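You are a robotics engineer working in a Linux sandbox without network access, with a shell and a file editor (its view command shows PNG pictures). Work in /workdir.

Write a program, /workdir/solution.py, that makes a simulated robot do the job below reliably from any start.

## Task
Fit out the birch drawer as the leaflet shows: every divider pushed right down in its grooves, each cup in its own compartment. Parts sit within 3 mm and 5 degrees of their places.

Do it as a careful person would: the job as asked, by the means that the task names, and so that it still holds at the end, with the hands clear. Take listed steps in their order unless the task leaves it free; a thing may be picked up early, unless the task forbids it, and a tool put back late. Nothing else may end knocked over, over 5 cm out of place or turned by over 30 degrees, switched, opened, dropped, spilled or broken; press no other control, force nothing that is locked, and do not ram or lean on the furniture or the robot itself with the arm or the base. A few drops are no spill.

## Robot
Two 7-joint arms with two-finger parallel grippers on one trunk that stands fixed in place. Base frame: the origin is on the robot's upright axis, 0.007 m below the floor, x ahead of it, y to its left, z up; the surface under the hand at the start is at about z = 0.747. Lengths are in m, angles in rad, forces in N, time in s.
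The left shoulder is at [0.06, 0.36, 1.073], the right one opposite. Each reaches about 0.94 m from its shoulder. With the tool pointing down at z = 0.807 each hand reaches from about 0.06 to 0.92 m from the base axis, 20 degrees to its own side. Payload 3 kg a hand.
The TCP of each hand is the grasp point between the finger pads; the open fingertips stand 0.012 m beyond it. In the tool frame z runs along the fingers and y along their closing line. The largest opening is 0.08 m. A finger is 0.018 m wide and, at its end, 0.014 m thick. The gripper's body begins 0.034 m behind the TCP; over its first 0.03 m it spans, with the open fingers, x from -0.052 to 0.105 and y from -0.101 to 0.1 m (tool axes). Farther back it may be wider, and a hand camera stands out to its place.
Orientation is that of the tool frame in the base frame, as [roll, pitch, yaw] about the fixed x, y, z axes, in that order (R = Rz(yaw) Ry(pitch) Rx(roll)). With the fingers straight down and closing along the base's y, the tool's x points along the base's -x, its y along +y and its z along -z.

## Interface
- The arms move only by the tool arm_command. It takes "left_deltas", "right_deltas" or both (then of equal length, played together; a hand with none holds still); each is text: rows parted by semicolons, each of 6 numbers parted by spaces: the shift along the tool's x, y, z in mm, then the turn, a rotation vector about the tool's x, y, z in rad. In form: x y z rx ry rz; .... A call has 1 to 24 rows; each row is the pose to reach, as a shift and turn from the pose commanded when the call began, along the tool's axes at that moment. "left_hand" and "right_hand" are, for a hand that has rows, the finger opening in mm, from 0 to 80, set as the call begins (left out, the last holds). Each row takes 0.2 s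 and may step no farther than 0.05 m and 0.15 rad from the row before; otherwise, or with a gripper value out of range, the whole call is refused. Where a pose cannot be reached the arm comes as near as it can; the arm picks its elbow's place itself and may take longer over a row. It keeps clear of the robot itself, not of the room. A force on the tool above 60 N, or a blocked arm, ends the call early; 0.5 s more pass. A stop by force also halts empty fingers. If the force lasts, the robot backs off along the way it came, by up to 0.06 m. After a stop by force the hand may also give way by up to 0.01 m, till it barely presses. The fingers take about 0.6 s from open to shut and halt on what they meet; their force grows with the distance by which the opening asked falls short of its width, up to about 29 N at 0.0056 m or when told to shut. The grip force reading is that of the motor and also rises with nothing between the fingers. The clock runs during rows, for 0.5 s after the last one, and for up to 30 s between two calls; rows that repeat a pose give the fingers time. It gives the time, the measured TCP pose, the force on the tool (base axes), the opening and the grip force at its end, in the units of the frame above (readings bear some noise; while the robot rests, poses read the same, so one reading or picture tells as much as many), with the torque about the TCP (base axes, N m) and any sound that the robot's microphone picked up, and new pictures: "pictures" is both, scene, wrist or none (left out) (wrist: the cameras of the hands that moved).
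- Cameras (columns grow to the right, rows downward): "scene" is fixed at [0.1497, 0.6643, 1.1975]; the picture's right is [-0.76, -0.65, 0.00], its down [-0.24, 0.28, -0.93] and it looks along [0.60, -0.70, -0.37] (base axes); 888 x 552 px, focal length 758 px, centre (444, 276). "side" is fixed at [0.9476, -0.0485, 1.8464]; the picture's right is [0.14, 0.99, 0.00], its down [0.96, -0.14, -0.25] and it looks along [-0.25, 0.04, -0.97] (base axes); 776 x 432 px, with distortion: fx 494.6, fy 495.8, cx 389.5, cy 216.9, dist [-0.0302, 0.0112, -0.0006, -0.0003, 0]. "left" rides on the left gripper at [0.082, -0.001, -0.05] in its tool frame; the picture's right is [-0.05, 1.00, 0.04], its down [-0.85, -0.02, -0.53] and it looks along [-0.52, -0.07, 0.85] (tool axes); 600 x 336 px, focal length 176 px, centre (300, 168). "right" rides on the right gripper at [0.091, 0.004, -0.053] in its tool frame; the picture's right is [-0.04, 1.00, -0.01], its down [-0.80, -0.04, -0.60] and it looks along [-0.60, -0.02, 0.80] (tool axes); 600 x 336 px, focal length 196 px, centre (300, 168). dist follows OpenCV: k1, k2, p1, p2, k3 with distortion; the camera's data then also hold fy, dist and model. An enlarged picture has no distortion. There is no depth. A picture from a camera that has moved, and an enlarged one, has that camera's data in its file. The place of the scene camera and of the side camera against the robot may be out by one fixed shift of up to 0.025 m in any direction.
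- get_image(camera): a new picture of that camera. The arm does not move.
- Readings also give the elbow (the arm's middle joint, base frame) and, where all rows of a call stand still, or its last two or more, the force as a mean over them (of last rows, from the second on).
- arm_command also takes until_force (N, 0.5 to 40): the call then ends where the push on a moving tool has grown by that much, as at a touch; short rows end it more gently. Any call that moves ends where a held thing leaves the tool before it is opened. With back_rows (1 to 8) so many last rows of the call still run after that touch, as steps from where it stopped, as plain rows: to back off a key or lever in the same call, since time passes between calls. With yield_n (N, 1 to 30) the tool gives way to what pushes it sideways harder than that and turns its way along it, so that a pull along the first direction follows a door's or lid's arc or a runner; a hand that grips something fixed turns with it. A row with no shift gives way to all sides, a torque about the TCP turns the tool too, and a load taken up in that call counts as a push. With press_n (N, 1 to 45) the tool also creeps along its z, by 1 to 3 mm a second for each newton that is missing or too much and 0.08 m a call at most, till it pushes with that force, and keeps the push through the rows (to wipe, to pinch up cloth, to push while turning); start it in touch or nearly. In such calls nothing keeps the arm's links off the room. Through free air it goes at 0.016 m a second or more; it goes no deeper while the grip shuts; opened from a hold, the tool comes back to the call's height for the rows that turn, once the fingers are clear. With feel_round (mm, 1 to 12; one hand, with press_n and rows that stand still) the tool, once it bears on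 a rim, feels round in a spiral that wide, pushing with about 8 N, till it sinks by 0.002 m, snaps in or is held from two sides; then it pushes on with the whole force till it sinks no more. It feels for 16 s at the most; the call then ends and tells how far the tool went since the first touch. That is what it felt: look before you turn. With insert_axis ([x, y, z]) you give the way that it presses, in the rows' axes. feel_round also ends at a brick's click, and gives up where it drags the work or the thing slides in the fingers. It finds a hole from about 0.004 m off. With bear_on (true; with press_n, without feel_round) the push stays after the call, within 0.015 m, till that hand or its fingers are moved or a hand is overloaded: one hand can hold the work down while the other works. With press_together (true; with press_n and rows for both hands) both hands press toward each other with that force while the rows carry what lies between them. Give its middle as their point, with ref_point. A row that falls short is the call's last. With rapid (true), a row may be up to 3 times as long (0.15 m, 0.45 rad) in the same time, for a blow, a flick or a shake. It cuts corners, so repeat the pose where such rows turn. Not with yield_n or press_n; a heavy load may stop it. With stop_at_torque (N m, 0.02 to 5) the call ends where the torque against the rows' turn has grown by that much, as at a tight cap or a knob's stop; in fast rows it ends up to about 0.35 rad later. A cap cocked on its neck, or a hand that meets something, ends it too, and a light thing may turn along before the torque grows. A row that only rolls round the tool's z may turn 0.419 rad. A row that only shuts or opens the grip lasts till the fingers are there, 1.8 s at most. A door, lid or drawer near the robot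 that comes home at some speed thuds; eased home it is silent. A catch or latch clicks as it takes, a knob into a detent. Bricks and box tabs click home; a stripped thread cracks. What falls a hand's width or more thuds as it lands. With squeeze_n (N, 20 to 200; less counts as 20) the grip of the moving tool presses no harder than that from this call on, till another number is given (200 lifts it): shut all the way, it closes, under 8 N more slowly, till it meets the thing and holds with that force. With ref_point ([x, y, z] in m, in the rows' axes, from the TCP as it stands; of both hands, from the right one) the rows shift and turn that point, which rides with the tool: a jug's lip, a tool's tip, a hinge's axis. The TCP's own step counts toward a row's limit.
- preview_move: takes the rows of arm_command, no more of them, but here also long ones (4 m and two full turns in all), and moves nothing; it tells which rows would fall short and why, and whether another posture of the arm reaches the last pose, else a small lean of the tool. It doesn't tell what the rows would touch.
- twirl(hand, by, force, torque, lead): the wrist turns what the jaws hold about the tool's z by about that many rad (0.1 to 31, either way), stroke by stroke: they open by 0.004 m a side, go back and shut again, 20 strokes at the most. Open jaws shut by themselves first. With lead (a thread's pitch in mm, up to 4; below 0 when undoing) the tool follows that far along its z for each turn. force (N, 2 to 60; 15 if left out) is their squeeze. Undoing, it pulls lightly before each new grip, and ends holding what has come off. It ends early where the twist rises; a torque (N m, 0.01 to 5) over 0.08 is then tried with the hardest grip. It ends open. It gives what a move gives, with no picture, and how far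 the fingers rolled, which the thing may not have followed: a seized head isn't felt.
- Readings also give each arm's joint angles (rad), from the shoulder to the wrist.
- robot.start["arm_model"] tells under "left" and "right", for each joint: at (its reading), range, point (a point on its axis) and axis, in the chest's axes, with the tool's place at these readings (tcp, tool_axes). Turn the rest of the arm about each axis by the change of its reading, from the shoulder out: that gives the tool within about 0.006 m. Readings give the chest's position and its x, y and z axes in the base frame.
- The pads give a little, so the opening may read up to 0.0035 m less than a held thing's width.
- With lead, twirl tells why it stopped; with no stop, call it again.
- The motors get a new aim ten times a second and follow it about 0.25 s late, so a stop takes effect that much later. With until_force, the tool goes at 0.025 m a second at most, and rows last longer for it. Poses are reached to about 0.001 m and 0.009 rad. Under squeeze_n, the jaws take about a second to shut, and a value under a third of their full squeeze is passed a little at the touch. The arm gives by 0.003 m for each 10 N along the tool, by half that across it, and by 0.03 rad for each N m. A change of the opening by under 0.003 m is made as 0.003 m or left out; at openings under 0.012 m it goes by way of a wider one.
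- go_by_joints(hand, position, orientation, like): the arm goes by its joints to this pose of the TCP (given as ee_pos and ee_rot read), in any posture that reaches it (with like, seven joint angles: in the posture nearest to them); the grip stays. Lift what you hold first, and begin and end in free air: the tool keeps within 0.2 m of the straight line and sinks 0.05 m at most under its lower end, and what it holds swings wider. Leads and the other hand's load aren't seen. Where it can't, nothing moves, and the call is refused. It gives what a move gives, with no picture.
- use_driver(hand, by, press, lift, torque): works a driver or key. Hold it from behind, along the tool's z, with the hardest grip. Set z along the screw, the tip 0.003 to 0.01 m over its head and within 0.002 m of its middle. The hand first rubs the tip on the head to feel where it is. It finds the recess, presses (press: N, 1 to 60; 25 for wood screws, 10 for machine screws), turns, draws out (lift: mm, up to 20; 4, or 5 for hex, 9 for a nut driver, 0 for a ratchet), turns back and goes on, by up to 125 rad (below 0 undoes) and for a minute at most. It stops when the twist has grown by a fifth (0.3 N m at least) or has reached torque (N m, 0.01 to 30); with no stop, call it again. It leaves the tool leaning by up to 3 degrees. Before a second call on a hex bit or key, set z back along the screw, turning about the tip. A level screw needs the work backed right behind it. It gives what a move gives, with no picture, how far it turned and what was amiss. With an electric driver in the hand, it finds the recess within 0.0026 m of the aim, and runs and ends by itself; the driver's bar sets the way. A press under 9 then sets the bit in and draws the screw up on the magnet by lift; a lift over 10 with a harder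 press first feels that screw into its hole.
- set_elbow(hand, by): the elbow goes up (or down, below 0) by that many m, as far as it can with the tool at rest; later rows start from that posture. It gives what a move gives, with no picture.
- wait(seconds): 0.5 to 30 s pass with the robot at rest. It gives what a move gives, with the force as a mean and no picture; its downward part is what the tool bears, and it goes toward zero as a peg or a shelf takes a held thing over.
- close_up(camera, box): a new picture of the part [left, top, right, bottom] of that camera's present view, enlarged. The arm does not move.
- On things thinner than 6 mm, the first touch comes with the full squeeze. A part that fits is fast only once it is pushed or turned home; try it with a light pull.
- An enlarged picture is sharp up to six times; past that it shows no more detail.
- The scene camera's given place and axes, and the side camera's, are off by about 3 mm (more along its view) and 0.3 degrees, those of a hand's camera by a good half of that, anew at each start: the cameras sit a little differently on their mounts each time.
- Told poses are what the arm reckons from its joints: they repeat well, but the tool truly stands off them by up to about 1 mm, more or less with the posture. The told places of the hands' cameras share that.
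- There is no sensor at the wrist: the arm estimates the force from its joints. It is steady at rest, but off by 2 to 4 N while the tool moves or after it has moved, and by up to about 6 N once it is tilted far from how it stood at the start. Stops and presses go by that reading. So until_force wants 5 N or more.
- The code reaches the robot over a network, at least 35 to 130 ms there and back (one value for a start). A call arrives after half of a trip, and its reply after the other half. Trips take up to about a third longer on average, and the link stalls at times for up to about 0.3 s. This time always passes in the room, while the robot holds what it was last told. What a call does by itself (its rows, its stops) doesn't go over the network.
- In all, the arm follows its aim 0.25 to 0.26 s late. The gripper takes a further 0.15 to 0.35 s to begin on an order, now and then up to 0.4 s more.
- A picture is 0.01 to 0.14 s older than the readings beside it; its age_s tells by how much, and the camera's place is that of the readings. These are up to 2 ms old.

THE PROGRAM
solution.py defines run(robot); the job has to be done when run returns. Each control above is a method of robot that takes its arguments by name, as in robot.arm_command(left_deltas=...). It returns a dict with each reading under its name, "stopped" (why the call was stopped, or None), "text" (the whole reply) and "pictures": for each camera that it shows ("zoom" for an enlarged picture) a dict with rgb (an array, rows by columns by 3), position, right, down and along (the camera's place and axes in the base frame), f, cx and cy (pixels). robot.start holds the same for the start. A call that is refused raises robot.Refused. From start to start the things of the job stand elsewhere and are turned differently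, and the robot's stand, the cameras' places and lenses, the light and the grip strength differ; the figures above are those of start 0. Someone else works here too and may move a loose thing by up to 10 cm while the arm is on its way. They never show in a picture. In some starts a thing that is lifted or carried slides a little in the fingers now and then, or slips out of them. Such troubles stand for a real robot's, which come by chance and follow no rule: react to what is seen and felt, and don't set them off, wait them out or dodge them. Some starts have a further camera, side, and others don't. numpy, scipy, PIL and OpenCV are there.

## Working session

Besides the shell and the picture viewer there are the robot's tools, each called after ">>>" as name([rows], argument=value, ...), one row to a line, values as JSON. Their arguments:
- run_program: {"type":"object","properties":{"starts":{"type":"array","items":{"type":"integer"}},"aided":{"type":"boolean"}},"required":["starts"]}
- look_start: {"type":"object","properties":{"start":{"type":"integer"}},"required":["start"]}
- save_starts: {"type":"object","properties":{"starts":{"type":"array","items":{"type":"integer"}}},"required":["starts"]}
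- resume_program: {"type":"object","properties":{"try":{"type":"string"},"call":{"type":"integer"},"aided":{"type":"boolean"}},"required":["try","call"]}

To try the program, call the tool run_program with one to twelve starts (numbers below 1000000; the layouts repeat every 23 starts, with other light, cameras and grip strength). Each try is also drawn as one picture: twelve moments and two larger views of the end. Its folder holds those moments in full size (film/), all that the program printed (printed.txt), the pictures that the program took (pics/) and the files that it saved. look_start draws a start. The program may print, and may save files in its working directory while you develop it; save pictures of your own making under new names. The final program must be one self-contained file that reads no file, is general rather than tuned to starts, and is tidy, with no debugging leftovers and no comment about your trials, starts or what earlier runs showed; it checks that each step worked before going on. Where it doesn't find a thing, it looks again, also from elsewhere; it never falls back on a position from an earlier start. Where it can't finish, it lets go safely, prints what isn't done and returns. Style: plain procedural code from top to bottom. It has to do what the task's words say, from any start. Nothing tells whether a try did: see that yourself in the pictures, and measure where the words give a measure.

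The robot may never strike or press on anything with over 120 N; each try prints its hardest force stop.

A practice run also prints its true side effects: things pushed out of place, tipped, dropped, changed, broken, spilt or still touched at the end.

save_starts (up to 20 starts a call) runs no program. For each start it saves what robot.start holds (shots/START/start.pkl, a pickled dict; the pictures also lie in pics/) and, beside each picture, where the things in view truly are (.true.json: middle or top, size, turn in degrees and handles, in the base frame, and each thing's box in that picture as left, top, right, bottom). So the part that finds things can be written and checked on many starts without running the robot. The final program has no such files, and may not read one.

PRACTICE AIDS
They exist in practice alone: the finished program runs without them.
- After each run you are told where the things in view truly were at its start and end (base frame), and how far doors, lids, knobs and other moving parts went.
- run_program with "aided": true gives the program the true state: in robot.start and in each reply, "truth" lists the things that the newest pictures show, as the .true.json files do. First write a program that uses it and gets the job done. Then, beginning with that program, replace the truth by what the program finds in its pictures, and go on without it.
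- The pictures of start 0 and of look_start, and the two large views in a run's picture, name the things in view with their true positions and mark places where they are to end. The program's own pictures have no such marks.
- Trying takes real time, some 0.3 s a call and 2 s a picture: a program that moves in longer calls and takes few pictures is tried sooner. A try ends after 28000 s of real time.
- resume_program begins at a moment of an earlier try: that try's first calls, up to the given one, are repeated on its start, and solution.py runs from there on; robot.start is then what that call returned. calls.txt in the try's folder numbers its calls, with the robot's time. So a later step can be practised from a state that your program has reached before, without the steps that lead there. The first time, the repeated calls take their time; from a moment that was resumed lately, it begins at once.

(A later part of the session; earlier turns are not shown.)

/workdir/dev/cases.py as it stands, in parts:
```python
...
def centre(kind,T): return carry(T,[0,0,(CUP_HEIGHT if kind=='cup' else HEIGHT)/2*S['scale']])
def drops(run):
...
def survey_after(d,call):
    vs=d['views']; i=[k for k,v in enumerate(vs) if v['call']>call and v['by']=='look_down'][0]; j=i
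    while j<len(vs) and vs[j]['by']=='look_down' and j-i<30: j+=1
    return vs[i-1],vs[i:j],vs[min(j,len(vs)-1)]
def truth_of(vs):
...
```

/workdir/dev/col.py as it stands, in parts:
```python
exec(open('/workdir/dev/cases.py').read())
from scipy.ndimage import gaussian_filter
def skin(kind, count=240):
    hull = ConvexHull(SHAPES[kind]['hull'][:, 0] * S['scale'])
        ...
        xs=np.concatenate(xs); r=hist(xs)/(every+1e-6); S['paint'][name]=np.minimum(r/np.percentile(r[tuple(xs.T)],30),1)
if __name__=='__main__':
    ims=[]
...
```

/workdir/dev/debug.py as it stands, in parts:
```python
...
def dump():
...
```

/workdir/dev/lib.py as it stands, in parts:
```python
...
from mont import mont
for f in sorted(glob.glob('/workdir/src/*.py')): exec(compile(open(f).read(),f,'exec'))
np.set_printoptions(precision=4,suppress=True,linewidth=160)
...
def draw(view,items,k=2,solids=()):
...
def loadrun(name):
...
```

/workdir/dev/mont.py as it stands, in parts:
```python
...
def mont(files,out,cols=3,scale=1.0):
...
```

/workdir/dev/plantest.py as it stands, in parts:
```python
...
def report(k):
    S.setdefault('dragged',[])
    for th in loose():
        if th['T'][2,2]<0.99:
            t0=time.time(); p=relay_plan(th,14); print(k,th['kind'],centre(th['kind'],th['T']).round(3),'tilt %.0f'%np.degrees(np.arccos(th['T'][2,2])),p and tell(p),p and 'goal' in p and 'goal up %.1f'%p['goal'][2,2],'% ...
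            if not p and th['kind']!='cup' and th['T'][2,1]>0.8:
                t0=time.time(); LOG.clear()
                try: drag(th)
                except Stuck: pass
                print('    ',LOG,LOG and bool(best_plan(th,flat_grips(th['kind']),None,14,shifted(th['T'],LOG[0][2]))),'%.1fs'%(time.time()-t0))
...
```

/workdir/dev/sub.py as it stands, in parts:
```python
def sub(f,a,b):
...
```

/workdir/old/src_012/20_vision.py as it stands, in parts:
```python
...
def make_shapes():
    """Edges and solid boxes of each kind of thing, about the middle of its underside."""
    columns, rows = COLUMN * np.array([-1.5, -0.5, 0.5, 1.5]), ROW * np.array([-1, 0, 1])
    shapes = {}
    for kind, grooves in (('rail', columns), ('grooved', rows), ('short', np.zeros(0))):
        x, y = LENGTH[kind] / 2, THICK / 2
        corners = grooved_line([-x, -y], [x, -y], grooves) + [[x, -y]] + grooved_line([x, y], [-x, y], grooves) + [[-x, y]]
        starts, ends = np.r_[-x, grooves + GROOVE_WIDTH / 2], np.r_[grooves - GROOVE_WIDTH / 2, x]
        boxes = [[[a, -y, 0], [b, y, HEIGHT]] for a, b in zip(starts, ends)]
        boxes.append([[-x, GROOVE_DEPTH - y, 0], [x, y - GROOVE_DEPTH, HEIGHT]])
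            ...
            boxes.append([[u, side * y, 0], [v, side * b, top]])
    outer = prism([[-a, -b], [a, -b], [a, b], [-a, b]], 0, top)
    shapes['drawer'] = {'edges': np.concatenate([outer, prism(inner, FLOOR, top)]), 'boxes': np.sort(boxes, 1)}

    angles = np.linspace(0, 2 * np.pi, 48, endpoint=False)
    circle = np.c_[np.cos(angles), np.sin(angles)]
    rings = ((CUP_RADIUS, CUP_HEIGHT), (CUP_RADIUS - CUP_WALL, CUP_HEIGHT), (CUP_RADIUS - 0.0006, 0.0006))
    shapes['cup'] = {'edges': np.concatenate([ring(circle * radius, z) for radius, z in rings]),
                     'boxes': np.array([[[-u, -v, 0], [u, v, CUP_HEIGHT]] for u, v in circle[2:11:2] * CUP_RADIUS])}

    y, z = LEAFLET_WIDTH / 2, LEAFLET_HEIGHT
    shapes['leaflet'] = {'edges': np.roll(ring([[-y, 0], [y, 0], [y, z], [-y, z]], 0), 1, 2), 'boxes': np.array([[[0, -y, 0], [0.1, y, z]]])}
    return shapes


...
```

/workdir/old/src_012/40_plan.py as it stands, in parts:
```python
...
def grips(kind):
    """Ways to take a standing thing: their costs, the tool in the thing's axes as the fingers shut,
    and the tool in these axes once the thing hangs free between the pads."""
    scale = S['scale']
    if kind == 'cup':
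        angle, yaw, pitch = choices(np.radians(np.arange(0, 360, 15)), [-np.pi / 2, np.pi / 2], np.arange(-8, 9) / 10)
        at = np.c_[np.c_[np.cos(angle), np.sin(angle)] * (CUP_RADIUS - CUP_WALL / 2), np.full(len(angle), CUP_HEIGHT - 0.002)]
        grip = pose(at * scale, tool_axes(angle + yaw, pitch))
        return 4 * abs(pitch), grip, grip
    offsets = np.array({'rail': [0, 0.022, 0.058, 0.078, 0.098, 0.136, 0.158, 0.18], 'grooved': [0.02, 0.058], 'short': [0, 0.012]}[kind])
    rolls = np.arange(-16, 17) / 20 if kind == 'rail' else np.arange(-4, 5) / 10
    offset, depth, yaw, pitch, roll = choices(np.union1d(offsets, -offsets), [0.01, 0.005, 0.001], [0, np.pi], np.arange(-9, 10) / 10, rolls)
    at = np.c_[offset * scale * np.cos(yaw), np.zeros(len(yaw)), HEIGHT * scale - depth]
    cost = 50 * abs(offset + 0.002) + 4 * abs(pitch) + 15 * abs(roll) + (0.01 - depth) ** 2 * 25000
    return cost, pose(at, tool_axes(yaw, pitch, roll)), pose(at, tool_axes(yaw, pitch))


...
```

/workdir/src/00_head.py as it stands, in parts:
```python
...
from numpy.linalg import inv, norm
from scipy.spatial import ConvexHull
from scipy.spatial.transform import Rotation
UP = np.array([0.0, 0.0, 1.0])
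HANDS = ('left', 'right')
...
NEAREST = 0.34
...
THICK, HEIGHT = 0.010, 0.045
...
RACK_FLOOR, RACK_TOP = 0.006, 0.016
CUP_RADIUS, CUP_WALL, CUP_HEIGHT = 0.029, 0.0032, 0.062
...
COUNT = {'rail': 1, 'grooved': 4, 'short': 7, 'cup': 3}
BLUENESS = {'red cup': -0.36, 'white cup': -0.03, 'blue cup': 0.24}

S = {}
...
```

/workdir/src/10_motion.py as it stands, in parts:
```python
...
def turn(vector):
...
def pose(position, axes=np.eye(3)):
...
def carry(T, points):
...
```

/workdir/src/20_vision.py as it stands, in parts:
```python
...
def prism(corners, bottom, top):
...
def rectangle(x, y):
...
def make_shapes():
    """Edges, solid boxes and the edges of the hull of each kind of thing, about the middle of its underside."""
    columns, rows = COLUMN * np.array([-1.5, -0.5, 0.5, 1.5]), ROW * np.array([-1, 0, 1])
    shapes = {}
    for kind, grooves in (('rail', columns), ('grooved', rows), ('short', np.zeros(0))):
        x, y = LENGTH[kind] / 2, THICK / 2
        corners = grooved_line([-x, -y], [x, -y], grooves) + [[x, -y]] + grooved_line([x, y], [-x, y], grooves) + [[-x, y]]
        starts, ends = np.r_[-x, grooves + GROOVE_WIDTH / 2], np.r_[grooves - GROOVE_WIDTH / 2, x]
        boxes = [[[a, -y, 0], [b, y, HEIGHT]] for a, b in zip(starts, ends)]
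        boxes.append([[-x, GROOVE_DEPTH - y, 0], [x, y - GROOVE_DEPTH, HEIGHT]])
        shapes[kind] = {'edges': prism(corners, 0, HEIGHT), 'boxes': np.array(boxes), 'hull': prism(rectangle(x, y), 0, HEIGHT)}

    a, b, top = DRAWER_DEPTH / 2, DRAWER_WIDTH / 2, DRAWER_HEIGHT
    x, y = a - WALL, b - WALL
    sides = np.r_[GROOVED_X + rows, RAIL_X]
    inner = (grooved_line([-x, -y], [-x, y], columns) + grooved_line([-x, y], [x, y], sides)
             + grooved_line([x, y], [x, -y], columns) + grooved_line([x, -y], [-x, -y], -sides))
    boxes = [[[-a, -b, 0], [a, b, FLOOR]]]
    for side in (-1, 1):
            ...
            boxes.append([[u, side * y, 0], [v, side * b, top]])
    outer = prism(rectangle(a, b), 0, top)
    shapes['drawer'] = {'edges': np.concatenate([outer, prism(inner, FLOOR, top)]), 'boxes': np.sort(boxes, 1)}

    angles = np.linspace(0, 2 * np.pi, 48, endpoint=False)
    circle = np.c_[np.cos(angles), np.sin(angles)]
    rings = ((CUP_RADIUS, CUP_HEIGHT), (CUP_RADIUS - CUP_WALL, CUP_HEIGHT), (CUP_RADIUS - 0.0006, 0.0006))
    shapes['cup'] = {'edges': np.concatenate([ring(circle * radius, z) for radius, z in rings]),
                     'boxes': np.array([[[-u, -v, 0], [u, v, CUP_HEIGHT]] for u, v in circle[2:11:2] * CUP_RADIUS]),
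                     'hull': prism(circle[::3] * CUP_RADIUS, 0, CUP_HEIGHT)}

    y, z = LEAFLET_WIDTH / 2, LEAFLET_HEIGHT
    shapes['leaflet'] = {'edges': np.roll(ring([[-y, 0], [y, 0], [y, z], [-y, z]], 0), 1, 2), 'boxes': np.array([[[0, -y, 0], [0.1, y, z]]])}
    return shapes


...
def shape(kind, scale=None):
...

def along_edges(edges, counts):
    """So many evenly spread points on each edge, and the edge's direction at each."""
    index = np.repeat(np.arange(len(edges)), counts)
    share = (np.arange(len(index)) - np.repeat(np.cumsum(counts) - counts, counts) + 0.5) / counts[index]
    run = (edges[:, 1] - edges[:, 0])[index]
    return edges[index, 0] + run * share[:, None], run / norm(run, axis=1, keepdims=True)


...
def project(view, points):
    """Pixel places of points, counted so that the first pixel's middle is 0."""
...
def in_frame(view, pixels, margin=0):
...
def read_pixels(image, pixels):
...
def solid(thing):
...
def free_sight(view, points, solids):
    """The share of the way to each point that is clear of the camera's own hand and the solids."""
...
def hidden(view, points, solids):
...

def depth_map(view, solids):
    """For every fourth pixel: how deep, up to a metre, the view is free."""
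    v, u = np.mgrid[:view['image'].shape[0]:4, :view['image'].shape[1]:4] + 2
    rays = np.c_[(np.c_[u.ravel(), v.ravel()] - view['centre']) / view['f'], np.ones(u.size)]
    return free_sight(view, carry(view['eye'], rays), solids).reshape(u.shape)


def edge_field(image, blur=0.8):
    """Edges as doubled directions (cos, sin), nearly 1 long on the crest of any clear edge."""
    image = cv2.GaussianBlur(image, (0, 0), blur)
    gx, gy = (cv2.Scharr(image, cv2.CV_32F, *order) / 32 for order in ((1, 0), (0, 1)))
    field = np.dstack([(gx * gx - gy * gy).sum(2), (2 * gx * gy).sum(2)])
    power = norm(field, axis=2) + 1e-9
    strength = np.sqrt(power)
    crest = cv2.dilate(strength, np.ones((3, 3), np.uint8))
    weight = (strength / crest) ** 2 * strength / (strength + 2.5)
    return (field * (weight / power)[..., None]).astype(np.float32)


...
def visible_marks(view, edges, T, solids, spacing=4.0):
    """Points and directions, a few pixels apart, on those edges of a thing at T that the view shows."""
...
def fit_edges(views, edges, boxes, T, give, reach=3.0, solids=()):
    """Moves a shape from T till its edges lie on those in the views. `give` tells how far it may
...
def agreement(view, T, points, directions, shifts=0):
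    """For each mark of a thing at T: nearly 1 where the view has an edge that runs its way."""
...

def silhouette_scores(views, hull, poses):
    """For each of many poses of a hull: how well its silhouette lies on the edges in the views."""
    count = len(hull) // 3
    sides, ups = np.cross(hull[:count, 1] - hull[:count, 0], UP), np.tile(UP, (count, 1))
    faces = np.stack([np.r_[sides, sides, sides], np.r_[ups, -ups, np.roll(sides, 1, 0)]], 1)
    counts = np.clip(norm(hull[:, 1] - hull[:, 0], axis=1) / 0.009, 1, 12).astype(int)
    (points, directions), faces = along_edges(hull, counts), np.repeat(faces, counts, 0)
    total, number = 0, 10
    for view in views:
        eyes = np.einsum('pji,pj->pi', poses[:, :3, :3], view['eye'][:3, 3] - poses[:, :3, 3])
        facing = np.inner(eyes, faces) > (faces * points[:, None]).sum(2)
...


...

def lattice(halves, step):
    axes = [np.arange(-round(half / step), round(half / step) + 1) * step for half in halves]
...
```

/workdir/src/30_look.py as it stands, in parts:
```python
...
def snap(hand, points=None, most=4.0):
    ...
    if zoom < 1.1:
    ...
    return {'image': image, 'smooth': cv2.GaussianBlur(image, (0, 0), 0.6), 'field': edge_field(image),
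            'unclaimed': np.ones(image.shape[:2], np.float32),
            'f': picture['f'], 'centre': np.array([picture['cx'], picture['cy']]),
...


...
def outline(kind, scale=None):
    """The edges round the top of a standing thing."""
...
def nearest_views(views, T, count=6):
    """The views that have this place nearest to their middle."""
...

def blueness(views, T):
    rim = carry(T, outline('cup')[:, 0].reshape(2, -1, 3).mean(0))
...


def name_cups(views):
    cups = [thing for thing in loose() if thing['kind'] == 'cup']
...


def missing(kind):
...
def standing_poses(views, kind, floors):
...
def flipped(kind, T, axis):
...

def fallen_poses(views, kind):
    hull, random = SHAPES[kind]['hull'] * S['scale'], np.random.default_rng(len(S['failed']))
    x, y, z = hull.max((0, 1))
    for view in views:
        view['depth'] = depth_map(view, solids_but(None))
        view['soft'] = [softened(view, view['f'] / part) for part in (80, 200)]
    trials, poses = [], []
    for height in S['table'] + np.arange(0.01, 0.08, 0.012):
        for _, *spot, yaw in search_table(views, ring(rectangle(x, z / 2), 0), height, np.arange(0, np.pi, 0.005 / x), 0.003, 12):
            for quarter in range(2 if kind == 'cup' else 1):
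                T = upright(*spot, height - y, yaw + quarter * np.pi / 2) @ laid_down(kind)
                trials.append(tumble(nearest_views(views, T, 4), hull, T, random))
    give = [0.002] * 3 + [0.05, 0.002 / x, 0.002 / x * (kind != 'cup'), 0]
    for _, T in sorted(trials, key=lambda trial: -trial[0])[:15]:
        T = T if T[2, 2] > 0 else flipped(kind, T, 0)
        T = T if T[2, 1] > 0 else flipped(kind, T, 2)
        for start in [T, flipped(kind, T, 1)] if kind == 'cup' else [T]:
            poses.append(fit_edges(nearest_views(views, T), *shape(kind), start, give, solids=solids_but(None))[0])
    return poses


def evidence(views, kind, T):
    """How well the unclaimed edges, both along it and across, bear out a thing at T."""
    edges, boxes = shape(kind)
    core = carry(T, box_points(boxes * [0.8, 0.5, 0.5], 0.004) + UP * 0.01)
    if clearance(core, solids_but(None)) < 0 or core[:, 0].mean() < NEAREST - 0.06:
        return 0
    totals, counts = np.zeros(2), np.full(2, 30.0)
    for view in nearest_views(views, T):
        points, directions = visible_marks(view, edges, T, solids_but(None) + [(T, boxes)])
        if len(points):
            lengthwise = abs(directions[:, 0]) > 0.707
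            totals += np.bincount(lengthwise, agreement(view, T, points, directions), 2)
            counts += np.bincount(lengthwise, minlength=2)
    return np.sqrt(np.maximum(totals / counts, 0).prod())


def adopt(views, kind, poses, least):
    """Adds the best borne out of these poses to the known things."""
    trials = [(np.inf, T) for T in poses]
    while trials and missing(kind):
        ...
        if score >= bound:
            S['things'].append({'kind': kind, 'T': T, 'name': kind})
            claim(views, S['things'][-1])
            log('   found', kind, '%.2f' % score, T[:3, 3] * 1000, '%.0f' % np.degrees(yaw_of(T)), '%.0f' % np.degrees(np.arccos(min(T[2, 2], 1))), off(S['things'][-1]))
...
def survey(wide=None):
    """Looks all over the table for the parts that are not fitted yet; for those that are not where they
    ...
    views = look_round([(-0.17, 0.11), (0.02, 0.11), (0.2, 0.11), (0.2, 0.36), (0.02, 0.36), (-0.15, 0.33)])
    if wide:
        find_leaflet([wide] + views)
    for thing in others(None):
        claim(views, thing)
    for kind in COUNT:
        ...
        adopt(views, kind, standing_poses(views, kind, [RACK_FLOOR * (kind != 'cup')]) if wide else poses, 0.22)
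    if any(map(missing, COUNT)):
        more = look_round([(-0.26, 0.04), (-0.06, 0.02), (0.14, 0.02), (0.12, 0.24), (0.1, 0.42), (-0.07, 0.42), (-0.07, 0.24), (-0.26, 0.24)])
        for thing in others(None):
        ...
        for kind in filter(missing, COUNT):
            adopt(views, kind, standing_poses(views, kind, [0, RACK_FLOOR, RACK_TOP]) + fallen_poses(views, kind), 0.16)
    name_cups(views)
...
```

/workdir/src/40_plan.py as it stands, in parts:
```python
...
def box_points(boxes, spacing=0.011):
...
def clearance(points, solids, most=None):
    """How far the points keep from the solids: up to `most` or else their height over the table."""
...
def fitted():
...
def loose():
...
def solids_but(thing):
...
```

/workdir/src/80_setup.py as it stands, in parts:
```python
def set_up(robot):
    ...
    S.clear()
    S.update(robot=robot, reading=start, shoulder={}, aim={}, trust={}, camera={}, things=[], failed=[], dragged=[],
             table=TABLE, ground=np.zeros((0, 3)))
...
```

View /workdir/dev/a.png

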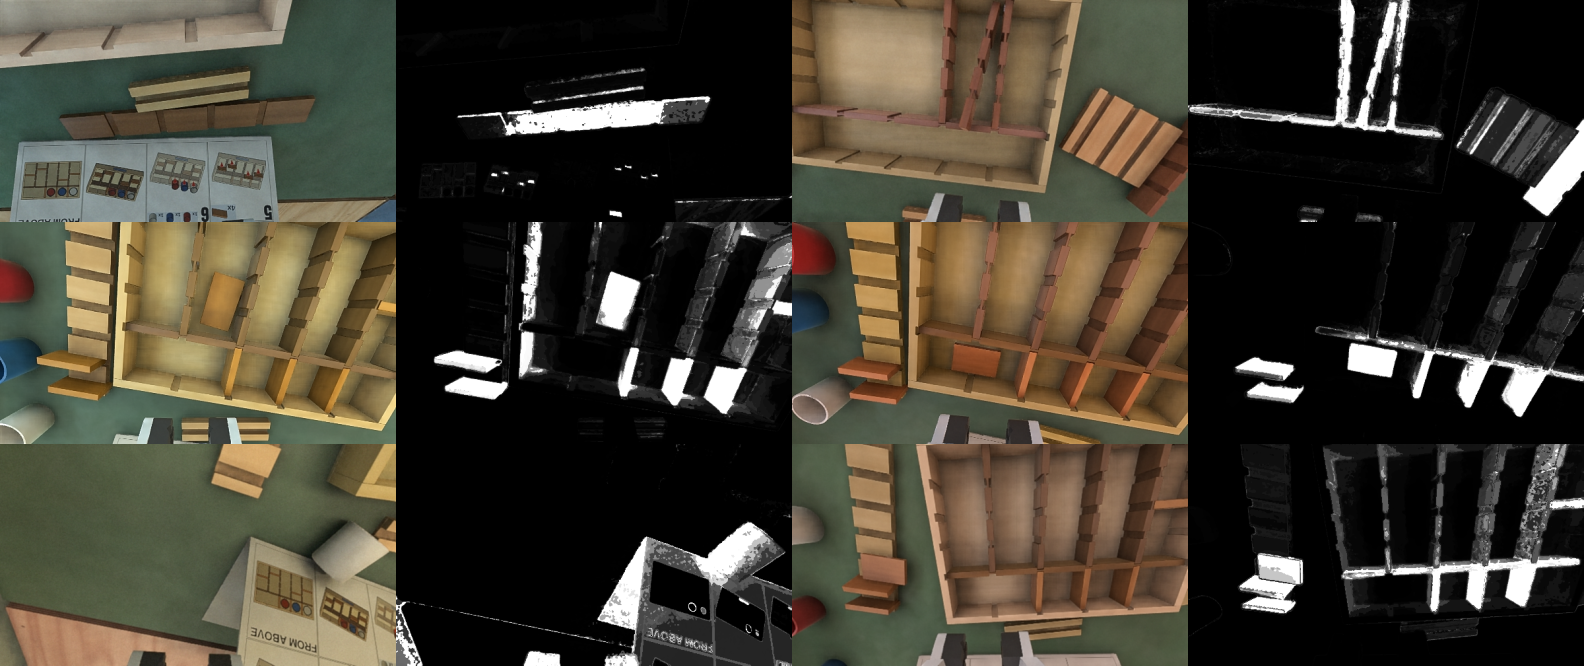

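```bash
cd /workdir; cp -r src old/src_043; cat dev/sub.py; cat > /tmp/e.py <<'P'
exec(open('/workdir/dev/sub.py').read())
V='/workdir/src/20_vision.py'; L='/workdir/src/30_look.py'
def cut(f,a,b,new):
    s=open(f).read(); i=s.index(a); j=s.index(b,i); open(f,'w').write(s[:i]+new+s[j:])
def rep(f,a,b):
    s=open(f).read(); assert s.count(a)==1,(a,s.count(a)); open(f,'w').write(s.replace(a,b))
rep('/workdir/src/00_head.py',"from scipy.spatial import ConvexHull","from scipy.ndimage import gaussian_filter\nfrom scipy.spatial import ConvexHull")
rep(V,'"""Edges, solid boxes and the edges of the hull of each kind','"""Edges and solid boxes of each kind')
rep(V,", 'hull': prism(rectangle(x, y), 0, HEIGHT)}","}")
rep(V,""" * CUP_RADIUS]),
                     'hull': prism(circle[::3] * CUP_RADIUS, 0, CUP_HEIGHT)}""",""" * CUP_RADIUS])}""")
rep(V,"def along_edges(",'''def skin(kind, count=300):
    """Points all over a thing's hull, and the normals there."""
    hull = ConvexHull(shape(kind)[0][:, 0])
    triangles = hull.points[hull.simplices]
    areas = np.cumsum(norm(np.cross(*np.diff(triangles, axis=1).swapaxes(0, 1)), axis=1))
    pick = np.searchsorted(areas, (np.arange(count) + 0.5) / count * areas[-1])
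    shares = np.diff(np.sort(np.outer(np.arange(count), [0.7549, 0.5698]) % 1), prepend=0, append=1)
    return (shares[..., None] * triangles[pick]).sum(1), hull.equations[pick, :3]


def along_edges(''')
cut(V,"def depth_map(","def edge_field(",'''def depth_map(view, solids):
    """For every second pixel: how deep, up to a metre, the view is free."""
    v, u = np.mgrid[:view['image'].shape[0]:2, :view['image'].shape[1]:2] + 0.5
    rays = np.c_[(np.c_[u.ravel(), v.ravel()] - view['centre']) / view['f'], np.ones(u.size)]
    return free_sight(view, carry(view['eye'], rays), solids).reshape(u.shape)


def hues(view, colours):
    """The cells, by redness, blueness and brightness, of these colours; the drawer's own is the same for both cameras."""
    logs = np.log((colours + 1) / S['camera'][view['hand']]['tint'])
    cells = np.clip(logs @ [[25, 0, 1], [-25, -25, 1], [0, 25, 1]] + [30, 30, 9], 0, np.subtract(HUES, 1))
    return np.ravel_multi_index(np.moveaxis(cells.astype(int), -1, 0), HUES)


''')
cut(V,"def silhouette_scores(","def lattice(",'''def stray(view, points):
    """For each point in sight: up to 1 where the view has the sought colour and no known thing, -1 at other colours."""
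    pixels = project(view, points)
    seen = in_frame(view, pixels, 2)
    u, v = np.moveaxis(np.rint(pixels / 2).astype(int), -1, 0) * seen
    return view['stray'][v, u] * (seen & ((points - view['eye'][:3, 3]) @ view['eye'][:3, 2] < view['depth'][v, u] + 0.002))


def cover(views, points, normals, poses):
    """For each of many poses of a hull: how much of the sought colour, and how little else, it covers in the views."""
    axes = poses[:, :3, :3].swapaxes(1, 2)
    points, normals, total = points @ axes + poses[:, None, :3, 3], normals @ axes, 0
    for view in views:
        rays = view['eye'][:3, 3] - points
        total += (np.maximum((rays * normals).sum(2), 0) / norm(rays, axis=2) * stray(view, points)).mean(1)
    return total / len(views)


def tumble(views, kind, spot, random):
    """A random search about a spot, from coarse to fine, for the pose with the best cover; lower ones are preferred."""
    points, normals = skin(kind)
    middle = pose(UP * points[:, 2].max() / 2)
    turning = np.minimum(0.025 / norm((points - middle[:3, 3])[:, None] * (1 - np.eye(3)), axis=2).max(0), 0.7)
    angles = random.uniform(-1, 1, (1200, 3)) * [np.pi, 2 * turning[1], np.pi]
    poses = pose(np.tile(spot, (1200, 1)), Rotation.from_euler('ZYX', angles).as_matrix()) @ inv(middle)
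    for spread in 0.75 ** np.arange(13):
        poses[:, 2, 3] = np.maximum(poses[:, 2, 3], S['table'] - (poses[:, 2, :3] @ points.T).min(1))
        best = poses[np.argsort(0.2 * (poses @ middle)[:, 2, 3] - cover(views, points, normals, poses))[:10]]
        shifts, spins = random.normal(0, spread, (2, 200, 3))
        poses = best[np.arange(200) % 10] @ middle @ pose(shifts * (0.008 + np.ptp(points, axis=0) / 8), turn(spins * turning)) @ inv(middle)
    return best[0]


''')
rep('/workdir/src/00_head.py',"BLUENESS = {","HUES = (80, 80, 12)\nBLUENESS = {")
rep(L,"'unclaimed': np.ones(image.shape[:2], np.float32),","'unclaimed': np.ones(image.shape[:2], np.float32), 'hand': hand,")
cut(L,"def blueness(","def name_cups(",'''def colours_at(view, points, solids):
    pixels = project(view, points)
    return read_pixels(view['smooth'], pixels)[in_frame(view, pixels) & ~hidden(view, points, solids)]


def learn_colours(views):
    """Notes how typical each colour is of each kind of part, from the parts as they stand."""
    def density(cells):
        return gaussian_filter(np.bincount(cells, minlength=np.prod(HUES)).reshape(HUES) / len(cells), 0.9).ravel()

    floor = carry(S['drawer']['T'], lattice([0.08, 0.15, 0], 0.01) + UP * 0.008)
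    for hand in HANDS:
        S['camera'][hand]['tint'] = np.median(np.concatenate([colours_at(view, floor, []) for view in views if view['hand'] == hand]), 0)
    usual, S['typical'] = density(np.concatenate([hues(view, view['smooth'][::3, ::3]).ravel() for view in views])), {}
    for thing in loose():
        points = carry(thing['T'], skin(thing['kind'], 1000)[0])
        points = points[points[:, 2] > S['table'] + RACK_TOP + 0.006]
        cells = np.concatenate([hues(view, colours_at(view, points, solids_but(None))) for view in views])
        ratio = density(cells) / (usual + 1e-6)
        S['typical'][thing['kind']] = np.clip(ratio / np.percentile(ratio[cells], 25), S['typical'].get(thing['kind'], 0), 1)


def blueness(views, T):
    rim = carry(T, outline('cup')[:, 0].reshape(2, -1, 3).mean(0))
    colour = np.median(np.concatenate([colours_at(view, rim, []) for view in nearest_views(views, T, 3)] + [np.ones((1, 3))]), 0)
    return (colour[2] - colour[0]) / colour.sum()


''')
cut(L,"def fallen_poses(","def adopt(",'''def fallen_poses(views, kind):
    """Poses of a part that would account for patches of its colour where no known thing is."""
    for view in views:
        view['depth'] = depth_map(view, solids_but(None))
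        known = np.uint8(view['depth'] < depth_map(dict(view, blinds=[]), [solid(S['drawer'])]))
        gain = 2 * np.sqrt(S['typical'][kind][hues(view, view['smooth'][::2, ::2])]) - 1
        view['stray'] = cv2.GaussianBlur(np.minimum(gain, 1 - cv2.dilate(known, np.ones((3, 3), np.uint8))), (0, 0), 0.7)
    spots = lattice([0.4, 0.66, 0.04], 0.008) + [0.66, S['drawer']['T'][1, 3], S['table'] + 0.045]
    votes, random, poses = sum(stray(view, spots) for view in views), np.random.default_rng(len(S['failed'])), []
    swing = 0.002 / shape(kind)[0][..., 0].max()
    for _ in range(24):
        spot = spots[votes.argmax()]
        votes *= np.minimum(0.8 + 2 * norm(spots - spot, axis=1), 1) * (spots != spot).any(1)
        T = tumble(nearest_views(views, pose(spot), 8), kind, spot, random)
        T = T if T[2, 2] > 0 else flipped(kind, T, 0)
        T = T if T[2, 1] > 0 else flipped(kind, T, 2)
        give = [0.002] * 3 + [0.05, swing, swing * (kind != 'cup'), 0]
        poses.append(fit_edges(nearest_views(views, T), *shape(kind), T, give, solids=solids_but(None))[0])
    return poses


def hollowness(views, T):
    """How well the views bear out that a cup at T is open at its upper end."""
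    inner, total = outline('cup')[48:], 0
    for view in nearest_views(views, T, 10):
        points, directions = visible_marks(view, inner, T, solids_but(None) + [(T, shape('cup')[1])])
        if len(points):
            total += (agreement(view, T, points, directions) - 0.2).sum()
    return total


def evidence(views, kind, T):
    """How well its colour and the unclaimed edges, both along it and across, bear out a thing at T."""
    edges, boxes = shape(kind)
    core, solids = carry(T, box_points(boxes * [0.8, 0.5, 0.5], 0.004) + UP * 0.01), solids_but(None) + [(T, boxes)]
    if clearance(core, solids[:-1]) < 0 or core[:, 0].mean() < NEAREST - 0.06:
        return 0
    totals, counts, likeness = np.zeros(2), np.full(2, 30.0), [1]
    for view in nearest_views(views, T):
        points, directions = visible_marks(view, edges, T, solids)
        if len(points):
            lengthwise = abs(directions[:, 0]) > 0.707
            totals += np.bincount(lengthwise, agreement(view, T, points, directions), 2)
            counts += np.bincount(lengthwise, minlength=2)
        if kind in S['typical']:
            likeness.extend(S['typical'][kind][hues(view, colours_at(view, carry(T, skin(kind)[0]), solids))] ** 0.5)
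    return np.sqrt(np.maximum(totals / counts, 0).prod()) * np.mean(likeness)


''')
rep(L,"""            S['things'].append({'kind': kind, 'T': T, 'name': kind})
""","""            if kind == 'cup':
                log('   hollow', hollowness(views, T), hollowness(views, flipped(kind, T, 0)))
                T = max(T, flipped(kind, T, 0), key=lambda T: hollowness(views, T))
            S['things'].append({'kind': kind, 'T': T, 'name': kind})
""")
rep(L,"""    if any(map(missing, COUNT)):
        more""","""    if wide:
        learn_colours(views)
    if any(map(missing, COUNT)):
        more""")
rep(L,"adopt(views, kind, standing_poses(views, kind, [0, RACK_FLOOR, RACK_TOP]) + fallen_poses(views, kind), 0.16)",
"""poses = standing_poses(views, kind, [0, RACK_FLOOR])
            adopt(views, kind, poses + (fallen_poses(views, kind) if kind in S['typical'] else []), 0.14)""")
rep('/workdir/src/80_setup.py',"dragged=[],","dragged=[], typical={},")
P
python3 /tmp/e.py; cat > dev/ed.py <<'P'
H,M,V,L,P,W,U=['/workdir/src/'+n+'.py' for n in ('00_head','10_motion','20_vision','30_look','40_plan','50_work','80_setup')]
def cut(f,a,b,new):
    s=open(f).read(); i=s.index(a); j=s.index(b,i); open(f,'w').write(s[:i]+new+s[j:])
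def rep(f,a,b):
    s=open(f).read(); assert s.count(a)==1,(a,s.count(a)); open(f,'w').write(s.replace(a,b))
P
cat > dev/resurvey.py <<'P'
# resurvey.py RUN[:CALL] ... : replays the surveys after the drops
exec(open('/workdir/dev/cases.py').read())
LOG=[]
def log(*a): LOG.append(a)
def replay(d, call):
    _,vs,after=survey_after(d,0); V(after); S['typical']={}; learn_colours([V(v,False) for v in vs[:13]]); keep=S['typical'],S['camera']
    before,vs,_=survey_after(d,call); V(before); things=loose(); V(vs[0]); S['typical'],S['camera']=keep; S.setdefault('dragged',[])
    n=15-len(fitted()); S['things']+=things; it=iter(vs); seen=[]
    for t in S['things']: t.pop('held',None)
    def look_down(targets):
        out=[V(next(it),False) for _ in targets]; seen.extend(out); LOG.append(('look',)); return out
    globals()['look_down']=look_down; LOG.clear()
    survey()
    return seen,truth_of(vs)
def match(kind,T,truth):
    c=[t for t in truth if t['kind']==kind]
    if not c: return None,99
    t=min(c,key=lambda t:norm(centre(kind,T)-t['centre'])); return t,norm(centre(kind,T)-t['centre'])*1000
if __name__=='__main__':
  for a in sys.argv[1:]:
    run,*c=a.split(':'); d=loadrun(run)
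    for call,kind in [(int(x),'') for x in c] or drops(run):
        t0=time.time(); views,truth=replay(d,call); out=[]; it=iter(loose()); stage=0; low=1
        for a in LOG:
            stage+=a[0]=='look'
            if a[0]=='   hollow' and (stage>1 or a[2]>a[1]): out.append('hollow %.0f %.0f'%a[1:])
            if a[0]=='   found':
                th=next(it); t,e=match(th['kind'],th['T'],truth)
                if stage>1 or e>4: out.append('%s%s ev %s err %.1f tilt %s/%s'%(th['kind'],'' if stage>1 else '(1)',a[2],e,a[5],t and t['tilt']))
                else: low=min(low,float(a[2]))
        print(run,call,kind,out,'low',low,'missing',[k for k in COUNT if missing(k)],'%.0fs'%(time.time()-t0),flush=True)
        pickle.dump(dict(S),open('/workdir/dev/found_%s_%d.pkl'%(run,call),'wb'))
P
export OMP_NUM_THREADS=1 OPENBLAS_NUM_THREADS=1; (python3 dev/resurvey.py 042_start141 042_start140 042_start142 > /tmp/o1 2>&1 &  python3 dev/resurvey.py 042_start138 042_start139 042_start149 >/tmp/o2 2>&1; wait); cat /tmp/o1 /tmp/o2
```

```text
def sub(f,a,b):
    s=open(f).read(); assert s.count(a)==1,(f,a,s.count(a)); open(f,'w').write(s.replace(a,b))

def between_(f,a,b,new):
    s=open(f).read(); i=s.index(a); j=s.index(b,i); open(f,'w').write(s[:i]+new+s[j:])
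042_start141 83 rail ['grooved(1) ev 0.28 err 4.6 tilt 0/0', 'grooved(1) ev 0.24 err 4.9 tilt 0/0', 'grooved(1) ev 0.23 err 4.7 tilt 0/0', 'grooved ev 0.32 err 6.6 tilt 1/0'] low 0.23 missing ['rail'] 121s
042_start140 44 rail ['rail ev 0.39 err 0.7 tilt 89/90'] low 0.3 missing [] 69s
042_start140 431 grooved ['grooved ev 0.28 err 1.1 tilt 17/17'] low 0.29 missing [] 62s
042_start142 50 rail [] low 0.29 missing ['rail'] 73s
042_start142 200 grooved ['grooved ev 0.43 err 1.6 tilt 91/90'] low 0.3 missing [] 59s
042_start142 527 short ['short ev 0.51 err 0.9 tilt 90/90'] low 0.32 missing [] 51s
042_start142 978 cup ['hollow 0 29', 'cup ev 0.37 err 2.9 tilt 90/89'] low 0.38 missing [] 49s
042_start138 43 rail [] low 0.28 missing ['rail'] 71s
042_start138 182 grooved [] low 0.28 missing ['grooved'] 56s
042_start138 552 short ['short ev 0.48 err 0.3 tilt 90/90', 'short ev 0.29 err 5.6 tilt 0/14'] low 0.31 missing [] 45s
042_start139 59 rail ['rail ev 0.37 err 1.5 tilt 89/90'] low 0.34 missing [] 77s
042_start139 226 grooved ['grooved ev 0.42 err 1.9 tilt 91/90'] low 0.32 missing [] 57s
042_start139 646 short ['short ev 0.40 err 2.0 tilt 90/90'] low 0.33 missing [] 46s
042_start149 57 rail ['rail ev 0.34 err 1.5 tilt 13/14'] low 0.29 missing [] 79s
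042_start149 466 grooved ['grooved ev 0.41 err 1.2 tilt 92/92'] low 0.27 missing [] 64s
042_start149 842 short ['short ev 0.39 err 0.7 tilt 91/90'] low 0.29 missing [] 52s
```

```bash
cd /workdir; cat > dev/why.py <<'P'
__name__='x'
exec(open('/workdir/dev/resurvey.py').read())
ims=[]
_fp=fallen_poses
def fallen_poses(views,kind):
    global last; last=_fp(views,kind); return last
def standing_poses(*a): return []
for a in sys.argv[1:]:
    run,call,kind=a.split(':'); d=loadrun(run); views,truth=replay(d,int(call))
    t=max([t for t in truth if t['kind']==kind],key=lambda t:min([norm(centre(kind,x['T'])-t['centre']) for x in S['things'] if x['kind']==kind and x['T'][2,2]>.99]+[9]))
    print(a,t['centre'],t['yaw'],t['tilt'])
    for T in last[:24:3]: print('   ',(centre(kind,T)-t['centre'])*1000,'tilt %.0f'%np.degrees(np.arccos(T[2,2])),'cover %.3f'%cover(nearest_views(views,T,8),*skin(kind),T[None])[0],'ev %.2f'%evidence(views,kind,T))
    for v in nearest_views(views,pose(t['centre']),4)[::3]:
        ims+=[draw(v,[(*shape(kind),last[0])],1),cv2.resize(np.dstack([(v['stray']*127+128).astype(np.uint8)]*3),v['image'].shape[1::-1])]
mont([cv2.resize(i,None,fx=0.62,fy=0.62,interpolation=cv2.INTER_AREA) for i in ims],'/workdir/dev/a.png',4)
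P
python3 dev/why.py 042_start141:83:rail 042_start142:50:rail 042_start138:43:rail 042_start138:182:grooved
```

```text
042_start141:83:rail [0.916, 0.036, 0.741] 89.0 90
    [-268.7917  195.2906   26.2829] tilt 1 cover 0.004 ev 0.00
    [-268.7448  195.2735   26.2688] tilt 1 cover 0.009 ev 0.00
    [-268.7316  195.2772   26.2708] tilt 1 cover 0.009 ev 0.00
    [-268.7388  195.2855   26.2784] tilt 1 cover 0.009 ev 0.00
    [-192.769  -268.3789   21.7203] tilt 13 cover -0.020 ev 0.00
    [-268.7524  195.2871   26.2796] tilt 1 cover 0.009 ev 0.00
    [-187.9189  551.5003   22.0652] tilt 21 cover 0.004 ev 0.02
    [ -8.0121 -26.1909  10.7633] tilt 74 cover -0.011 ev 0.00
042_start142:50:rail [0.768, -0.234, 0.794] 85.0 8
    [ 16.2014   4.1039 -25.6396] tilt 24 cover 0.076 ev 0.00
    [ 17.5131  17.1602 -27.6206] tilt 24 cover 0.070 ev 0.00
    [  6.7858   1.3857 -10.8745] tilt 9 cover 0.072 ev 0.04
    [ 15.0432   5.9853 -24.6901] tilt 14 cover 0.072 ev 0.00
    [ 16.4653  17.3549 -27.882 ] tilt 24 cover 0.070 ev 0.00
    [ 15.3622   5.0936 -27.4274] tilt 18 cover 0.073 ev 0.00
    [ 7.2917  2.2239 -8.2119] tilt 8 cover 0.068 ev 0.04
    [  7.7884  11.8644 -10.5769] tilt 8 cover 0.077 ev 0.03
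042_start138:43:rail [0.843, -0.001, 0.783] 96.0 0
    [ 11.5842  -0.3446 -25.0907] tilt 75 cover 0.178 ev 0.00
    [ 11.728  -15.1103 -27.3671] tilt 91 cover 0.159 ev 0.00
    [ 11.316   -2.9604 -25.8142] tilt 76 cover 0.176 ev 0.00
    [ 11.0605  -0.612  -26.3249] tilt 71 cover 0.176 ev 0.00
    [ 11.928    4.2622 -29.9349] tilt 91 cover 0.172 ev 0.00
    [ 13.9823  -0.056  -28.0508] tilt 75 cover 0.176 ev 0.00
    [-248.9892 -237.7827  -15.8032] tilt 14 cover -0.045 ev 0.00
    [ 13.3336   4.7788 -32.0736] tilt 90 cover 0.176 ev 0.00
042_start138:182:grooved [0.658, 0.143, 0.789] 155.0 64
    [-19.2763  15.2128 -31.8339] tilt 91 cover 0.154 ev 0.00
    [  74.9466 -297.0205   -7.8233] tilt 36 cover 0.091 ev 0.00
    [-20.8403  14.7401 -30.34  ] tilt 94 cover 0.168 ev 0.00
    [-11.4756 469.2266 -21.0626] tilt 11 cover 0.025 ev 0.00
    [  -5.9313 -308.2793  -18.0823] tilt 11 cover 0.051 ev 0.00
    [ 136.9217 -251.4493  -19.7308] tilt 17 cover 0.025 ev 0.00
    [259.7913 444.3355 -22.0021] tilt 30 cover 0.013 ev 0.12
    [134.7459 -16.7815 -24.6627] tilt 12 cover 0.015 ev 0.00
```

View /workdir/dev/a.png

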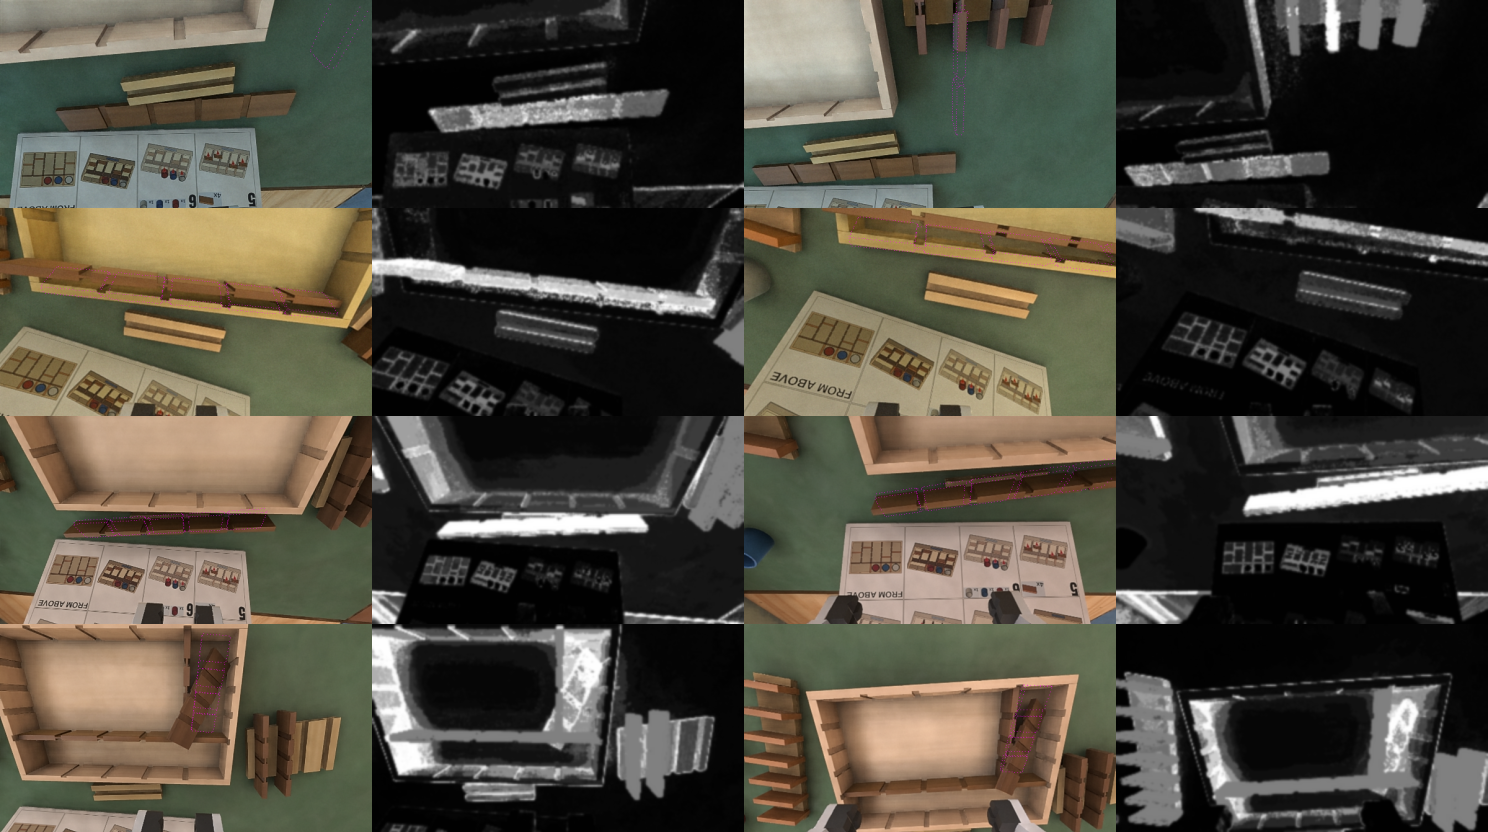

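```bash
cd /workdir; cat > /tmp/e.py <<'P'
exec(open('/workdir/dev/ed.py').read())
rep(V,"/ norm(rays, axis=2) * stray(view, points)).mean(1)","/ norm(rays, axis=2) ** 3 * stray(view, points)).mean(1)")
rep(V,"np.argsort(0.2 * (poses @ middle)[:, 2, 3] - cover(","np.argsort(-cover(")
rep(V,"best cover; lower ones are preferred.","best cover.")
P
python3 /tmp/e.py; export OMP_NUM_THREADS=1 OPENBLAS_NUM_THREADS=1; python3 dev/why.py 042_start141:83:rail 042_start142:50:rail >/tmp/o1 2>&1 & python3 dev/why.py 042_start138:43:rail 042_start138:182:grooved > /tmp/o2 2>&1; wait; cat /tmp/o1 /tmp/o2; grep -h calib runs/0{35,36,37,42}*/printed.txt | sed 's/  */ /g' | awk '{printf "%s %.2f %s %s %s %s | ", $3,$4,$5,$6,$7,$8; if (NR%4==0) print ""}'
```

```text
042_start141:83:rail [0.916, 0.036, 0.741] 89.0 90
    [-268.746   195.2838   26.2708] tilt 1 cover 0.077 ev 0.00
    [-268.7772  195.2805   26.279 ] tilt 1 cover 0.038 ev 0.00
    [-268.7851  195.2852   26.2831] tilt 1 cover 0.038 ev 0.00
    [-268.7605  195.2835   26.2824] tilt 1 cover 0.080 ev 0.00
    [-268.7752  195.2906   26.2859] tilt 1 cover 0.038 ev 0.00
    [-268.7548  195.2858   26.2818] tilt 1 cover 0.080 ev 0.00
    [-271.7836  167.7379   75.1416] tilt 44 cover -0.313 ev 0.00
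    [-268.7527  195.2823   26.2854] tilt 1 cover 0.078 ev 0.00
042_start142:50:rail [0.768, -0.234, 0.794] 85.0 8
    [  6.9645   7.265  -10.2983] tilt 16 cover 0.757 ev 0.00
    [  3.3048  -0.0741 -10.7707] tilt 6 cover 0.804 ev 0.00
    [ 0.3572 10.6022 -1.5349] tilt 8 cover 0.912 ev 0.00
    [ 0.2209  9.3715 -1.3349] tilt 8 cover 0.927 ev 0.00
    [ 0.9581 12.4837  3.1086] tilt 6 cover 1.014 ev 0.00
    [-0.5236  0.2677 -0.2904] tilt 8 cover 0.915 ev 0.00
    [ 1.846  10.8874 -3.3857] tilt 9 cover 0.992 ev 0.00
    [-1.6963 -7.0837  5.7707] tilt 4 cover 0.993 ev 0.00
042_start138:43:rail [0.843, -0.001, 0.783] 96.0 0
    [-0.1933 -0.5192  0.1864] tilt 1 cover 1.661 ev 0.00
    [-0.2852 -0.545   0.4137] tilt 1 cover 1.697 ev 0.00
    [-0.1885 -0.5184  0.148 ] tilt 1 cover 1.662 ev 0.00
    [-0.2115 -0.5112  0.2128] tilt 1 cover 1.657 ev 0.00
    [-0.1777 -0.5114  0.1123] tilt 1 cover 1.660 ev 0.00
    [-3.8875 -1.602   3.6857] tilt 73 cover 1.578 ev 0.00
    [ 285.2096 -204.0535   34.0522] tilt 33 cover 0.000 ev 0.00
    [-0.2091 -0.5168  0.1949] tilt 1 cover 1.659 ev 0.00
042_start138:182:grooved [0.658, 0.143, 0.789] 155.0 64
    [-23.7811  17.4882 -18.0461] tilt 90 cover 1.697 ev 0.00
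    [  74.4676 -294.903    -9.9007] tilt 41 cover 0.970 ev 0.00
    [-24.9403  16.2101 -20.332 ] tilt 92 cover 1.689 ev 0.00
    [ 40.4069 465.8873 -21.1782] tilt 11 cover 0.214 ev 0.03
    [  -6.0891 -308.6629  -17.7908] tilt 14 cover 0.370 ev 0.00
    [ 135.7988 -251.189   -17.2117] tilt 12 cover 0.291 ev 0.00
    [142.4539 457.6374 -23.6928] tilt 20 cover 0.069 ev 0.00
    [135.1355 -16.141  -23.6496] tilt 11 cover 0.107 ev 0.00
left 1.00 [-0.86 -0.72 -2.23 -0.03 | right 0.95 [-1.37 -0.23 -0.18 0.05 | left 1.00 [ 0.91 0.23 -1.44 | right 0.94 [-1.98 -0.98 1.08 0.2 | 
left 0.94 [-0.78 -0.7 2.98 0.02 | right 0.89 [ 0.26 -0.81 1.69 | left 0.92 [-2.16 0.09 1.13 1.44 | right 0.94 [-0.36 -2.41 -4.07 1.94 | 
left 0.95 [ 0.29 0.27 1.89 | right 0.96 [-1.66 0.51 -4. -0.6 | left 0.98 [ 0.69 -0.45 -1.67 | right 0.97 [-0.68 -1.56 -0.27 0.93 | 
left 0.98 [-0.65 0.47 0.22 -0.75 | right 0.99 [-2.02 -0.39 1.61 0.29 | left 0.97 [-0.17 0.16 -5.62 -0.07 | right 0.93 [-2.11 -0.47 4.96 0.97 | 
left 0.98 [-0.49 -0.43 -0.48 0.05 | right 0.94 [-2.4 1.39 0.67 -0.24 | left 0.99 [-1.89 -0.28 -2.31 0.19 | right 0.97 [-0.17 -0.44 2.37 -0.05 | 
left 0.90 [-2.28 -1.64 2.55 0.72 | right 0.99 [-1.66 0.98 3.16 0.1 | left 0.99 [-1.11 0.51 -0.07 -0.45 | right 0.99 [-1.24 -2.87 -2.1 0.51 | 
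left 1.00 [-1.17 0.53 -0.08 -0.32 | right 0.99 [-1.18 -2.86 -2.1 0.66 | left 0.92 [-0.57 -0.69 -0.86 -0.09 | right 0.97 [-1.43 0.18 1.44 0.57 | 
left 0.99 [ 0.68 -0.43 -6.29 | right 0.99 [-0.79 -0.48 0.65 -0.28 | left 0.99 [ 0.44 -1.01 0.02 | right 0.97 [-2.85 -0.35 1.29 -0.18 | 
left 0.61 [ 2.4 -3.56 0.81 | right 0.97 [-1.6 -0.73 3.24 0.18 | left 0.93 [-2.08 -1.07 -1.73 -1.17 | right 0.94 [-1.96 -1.46 1.73 -0.51 | 
left 0.99 [ 0.09 -0.25 -0.72 | right 0.97 [-0.28 -0.31 3.15 -0.32 | 
```

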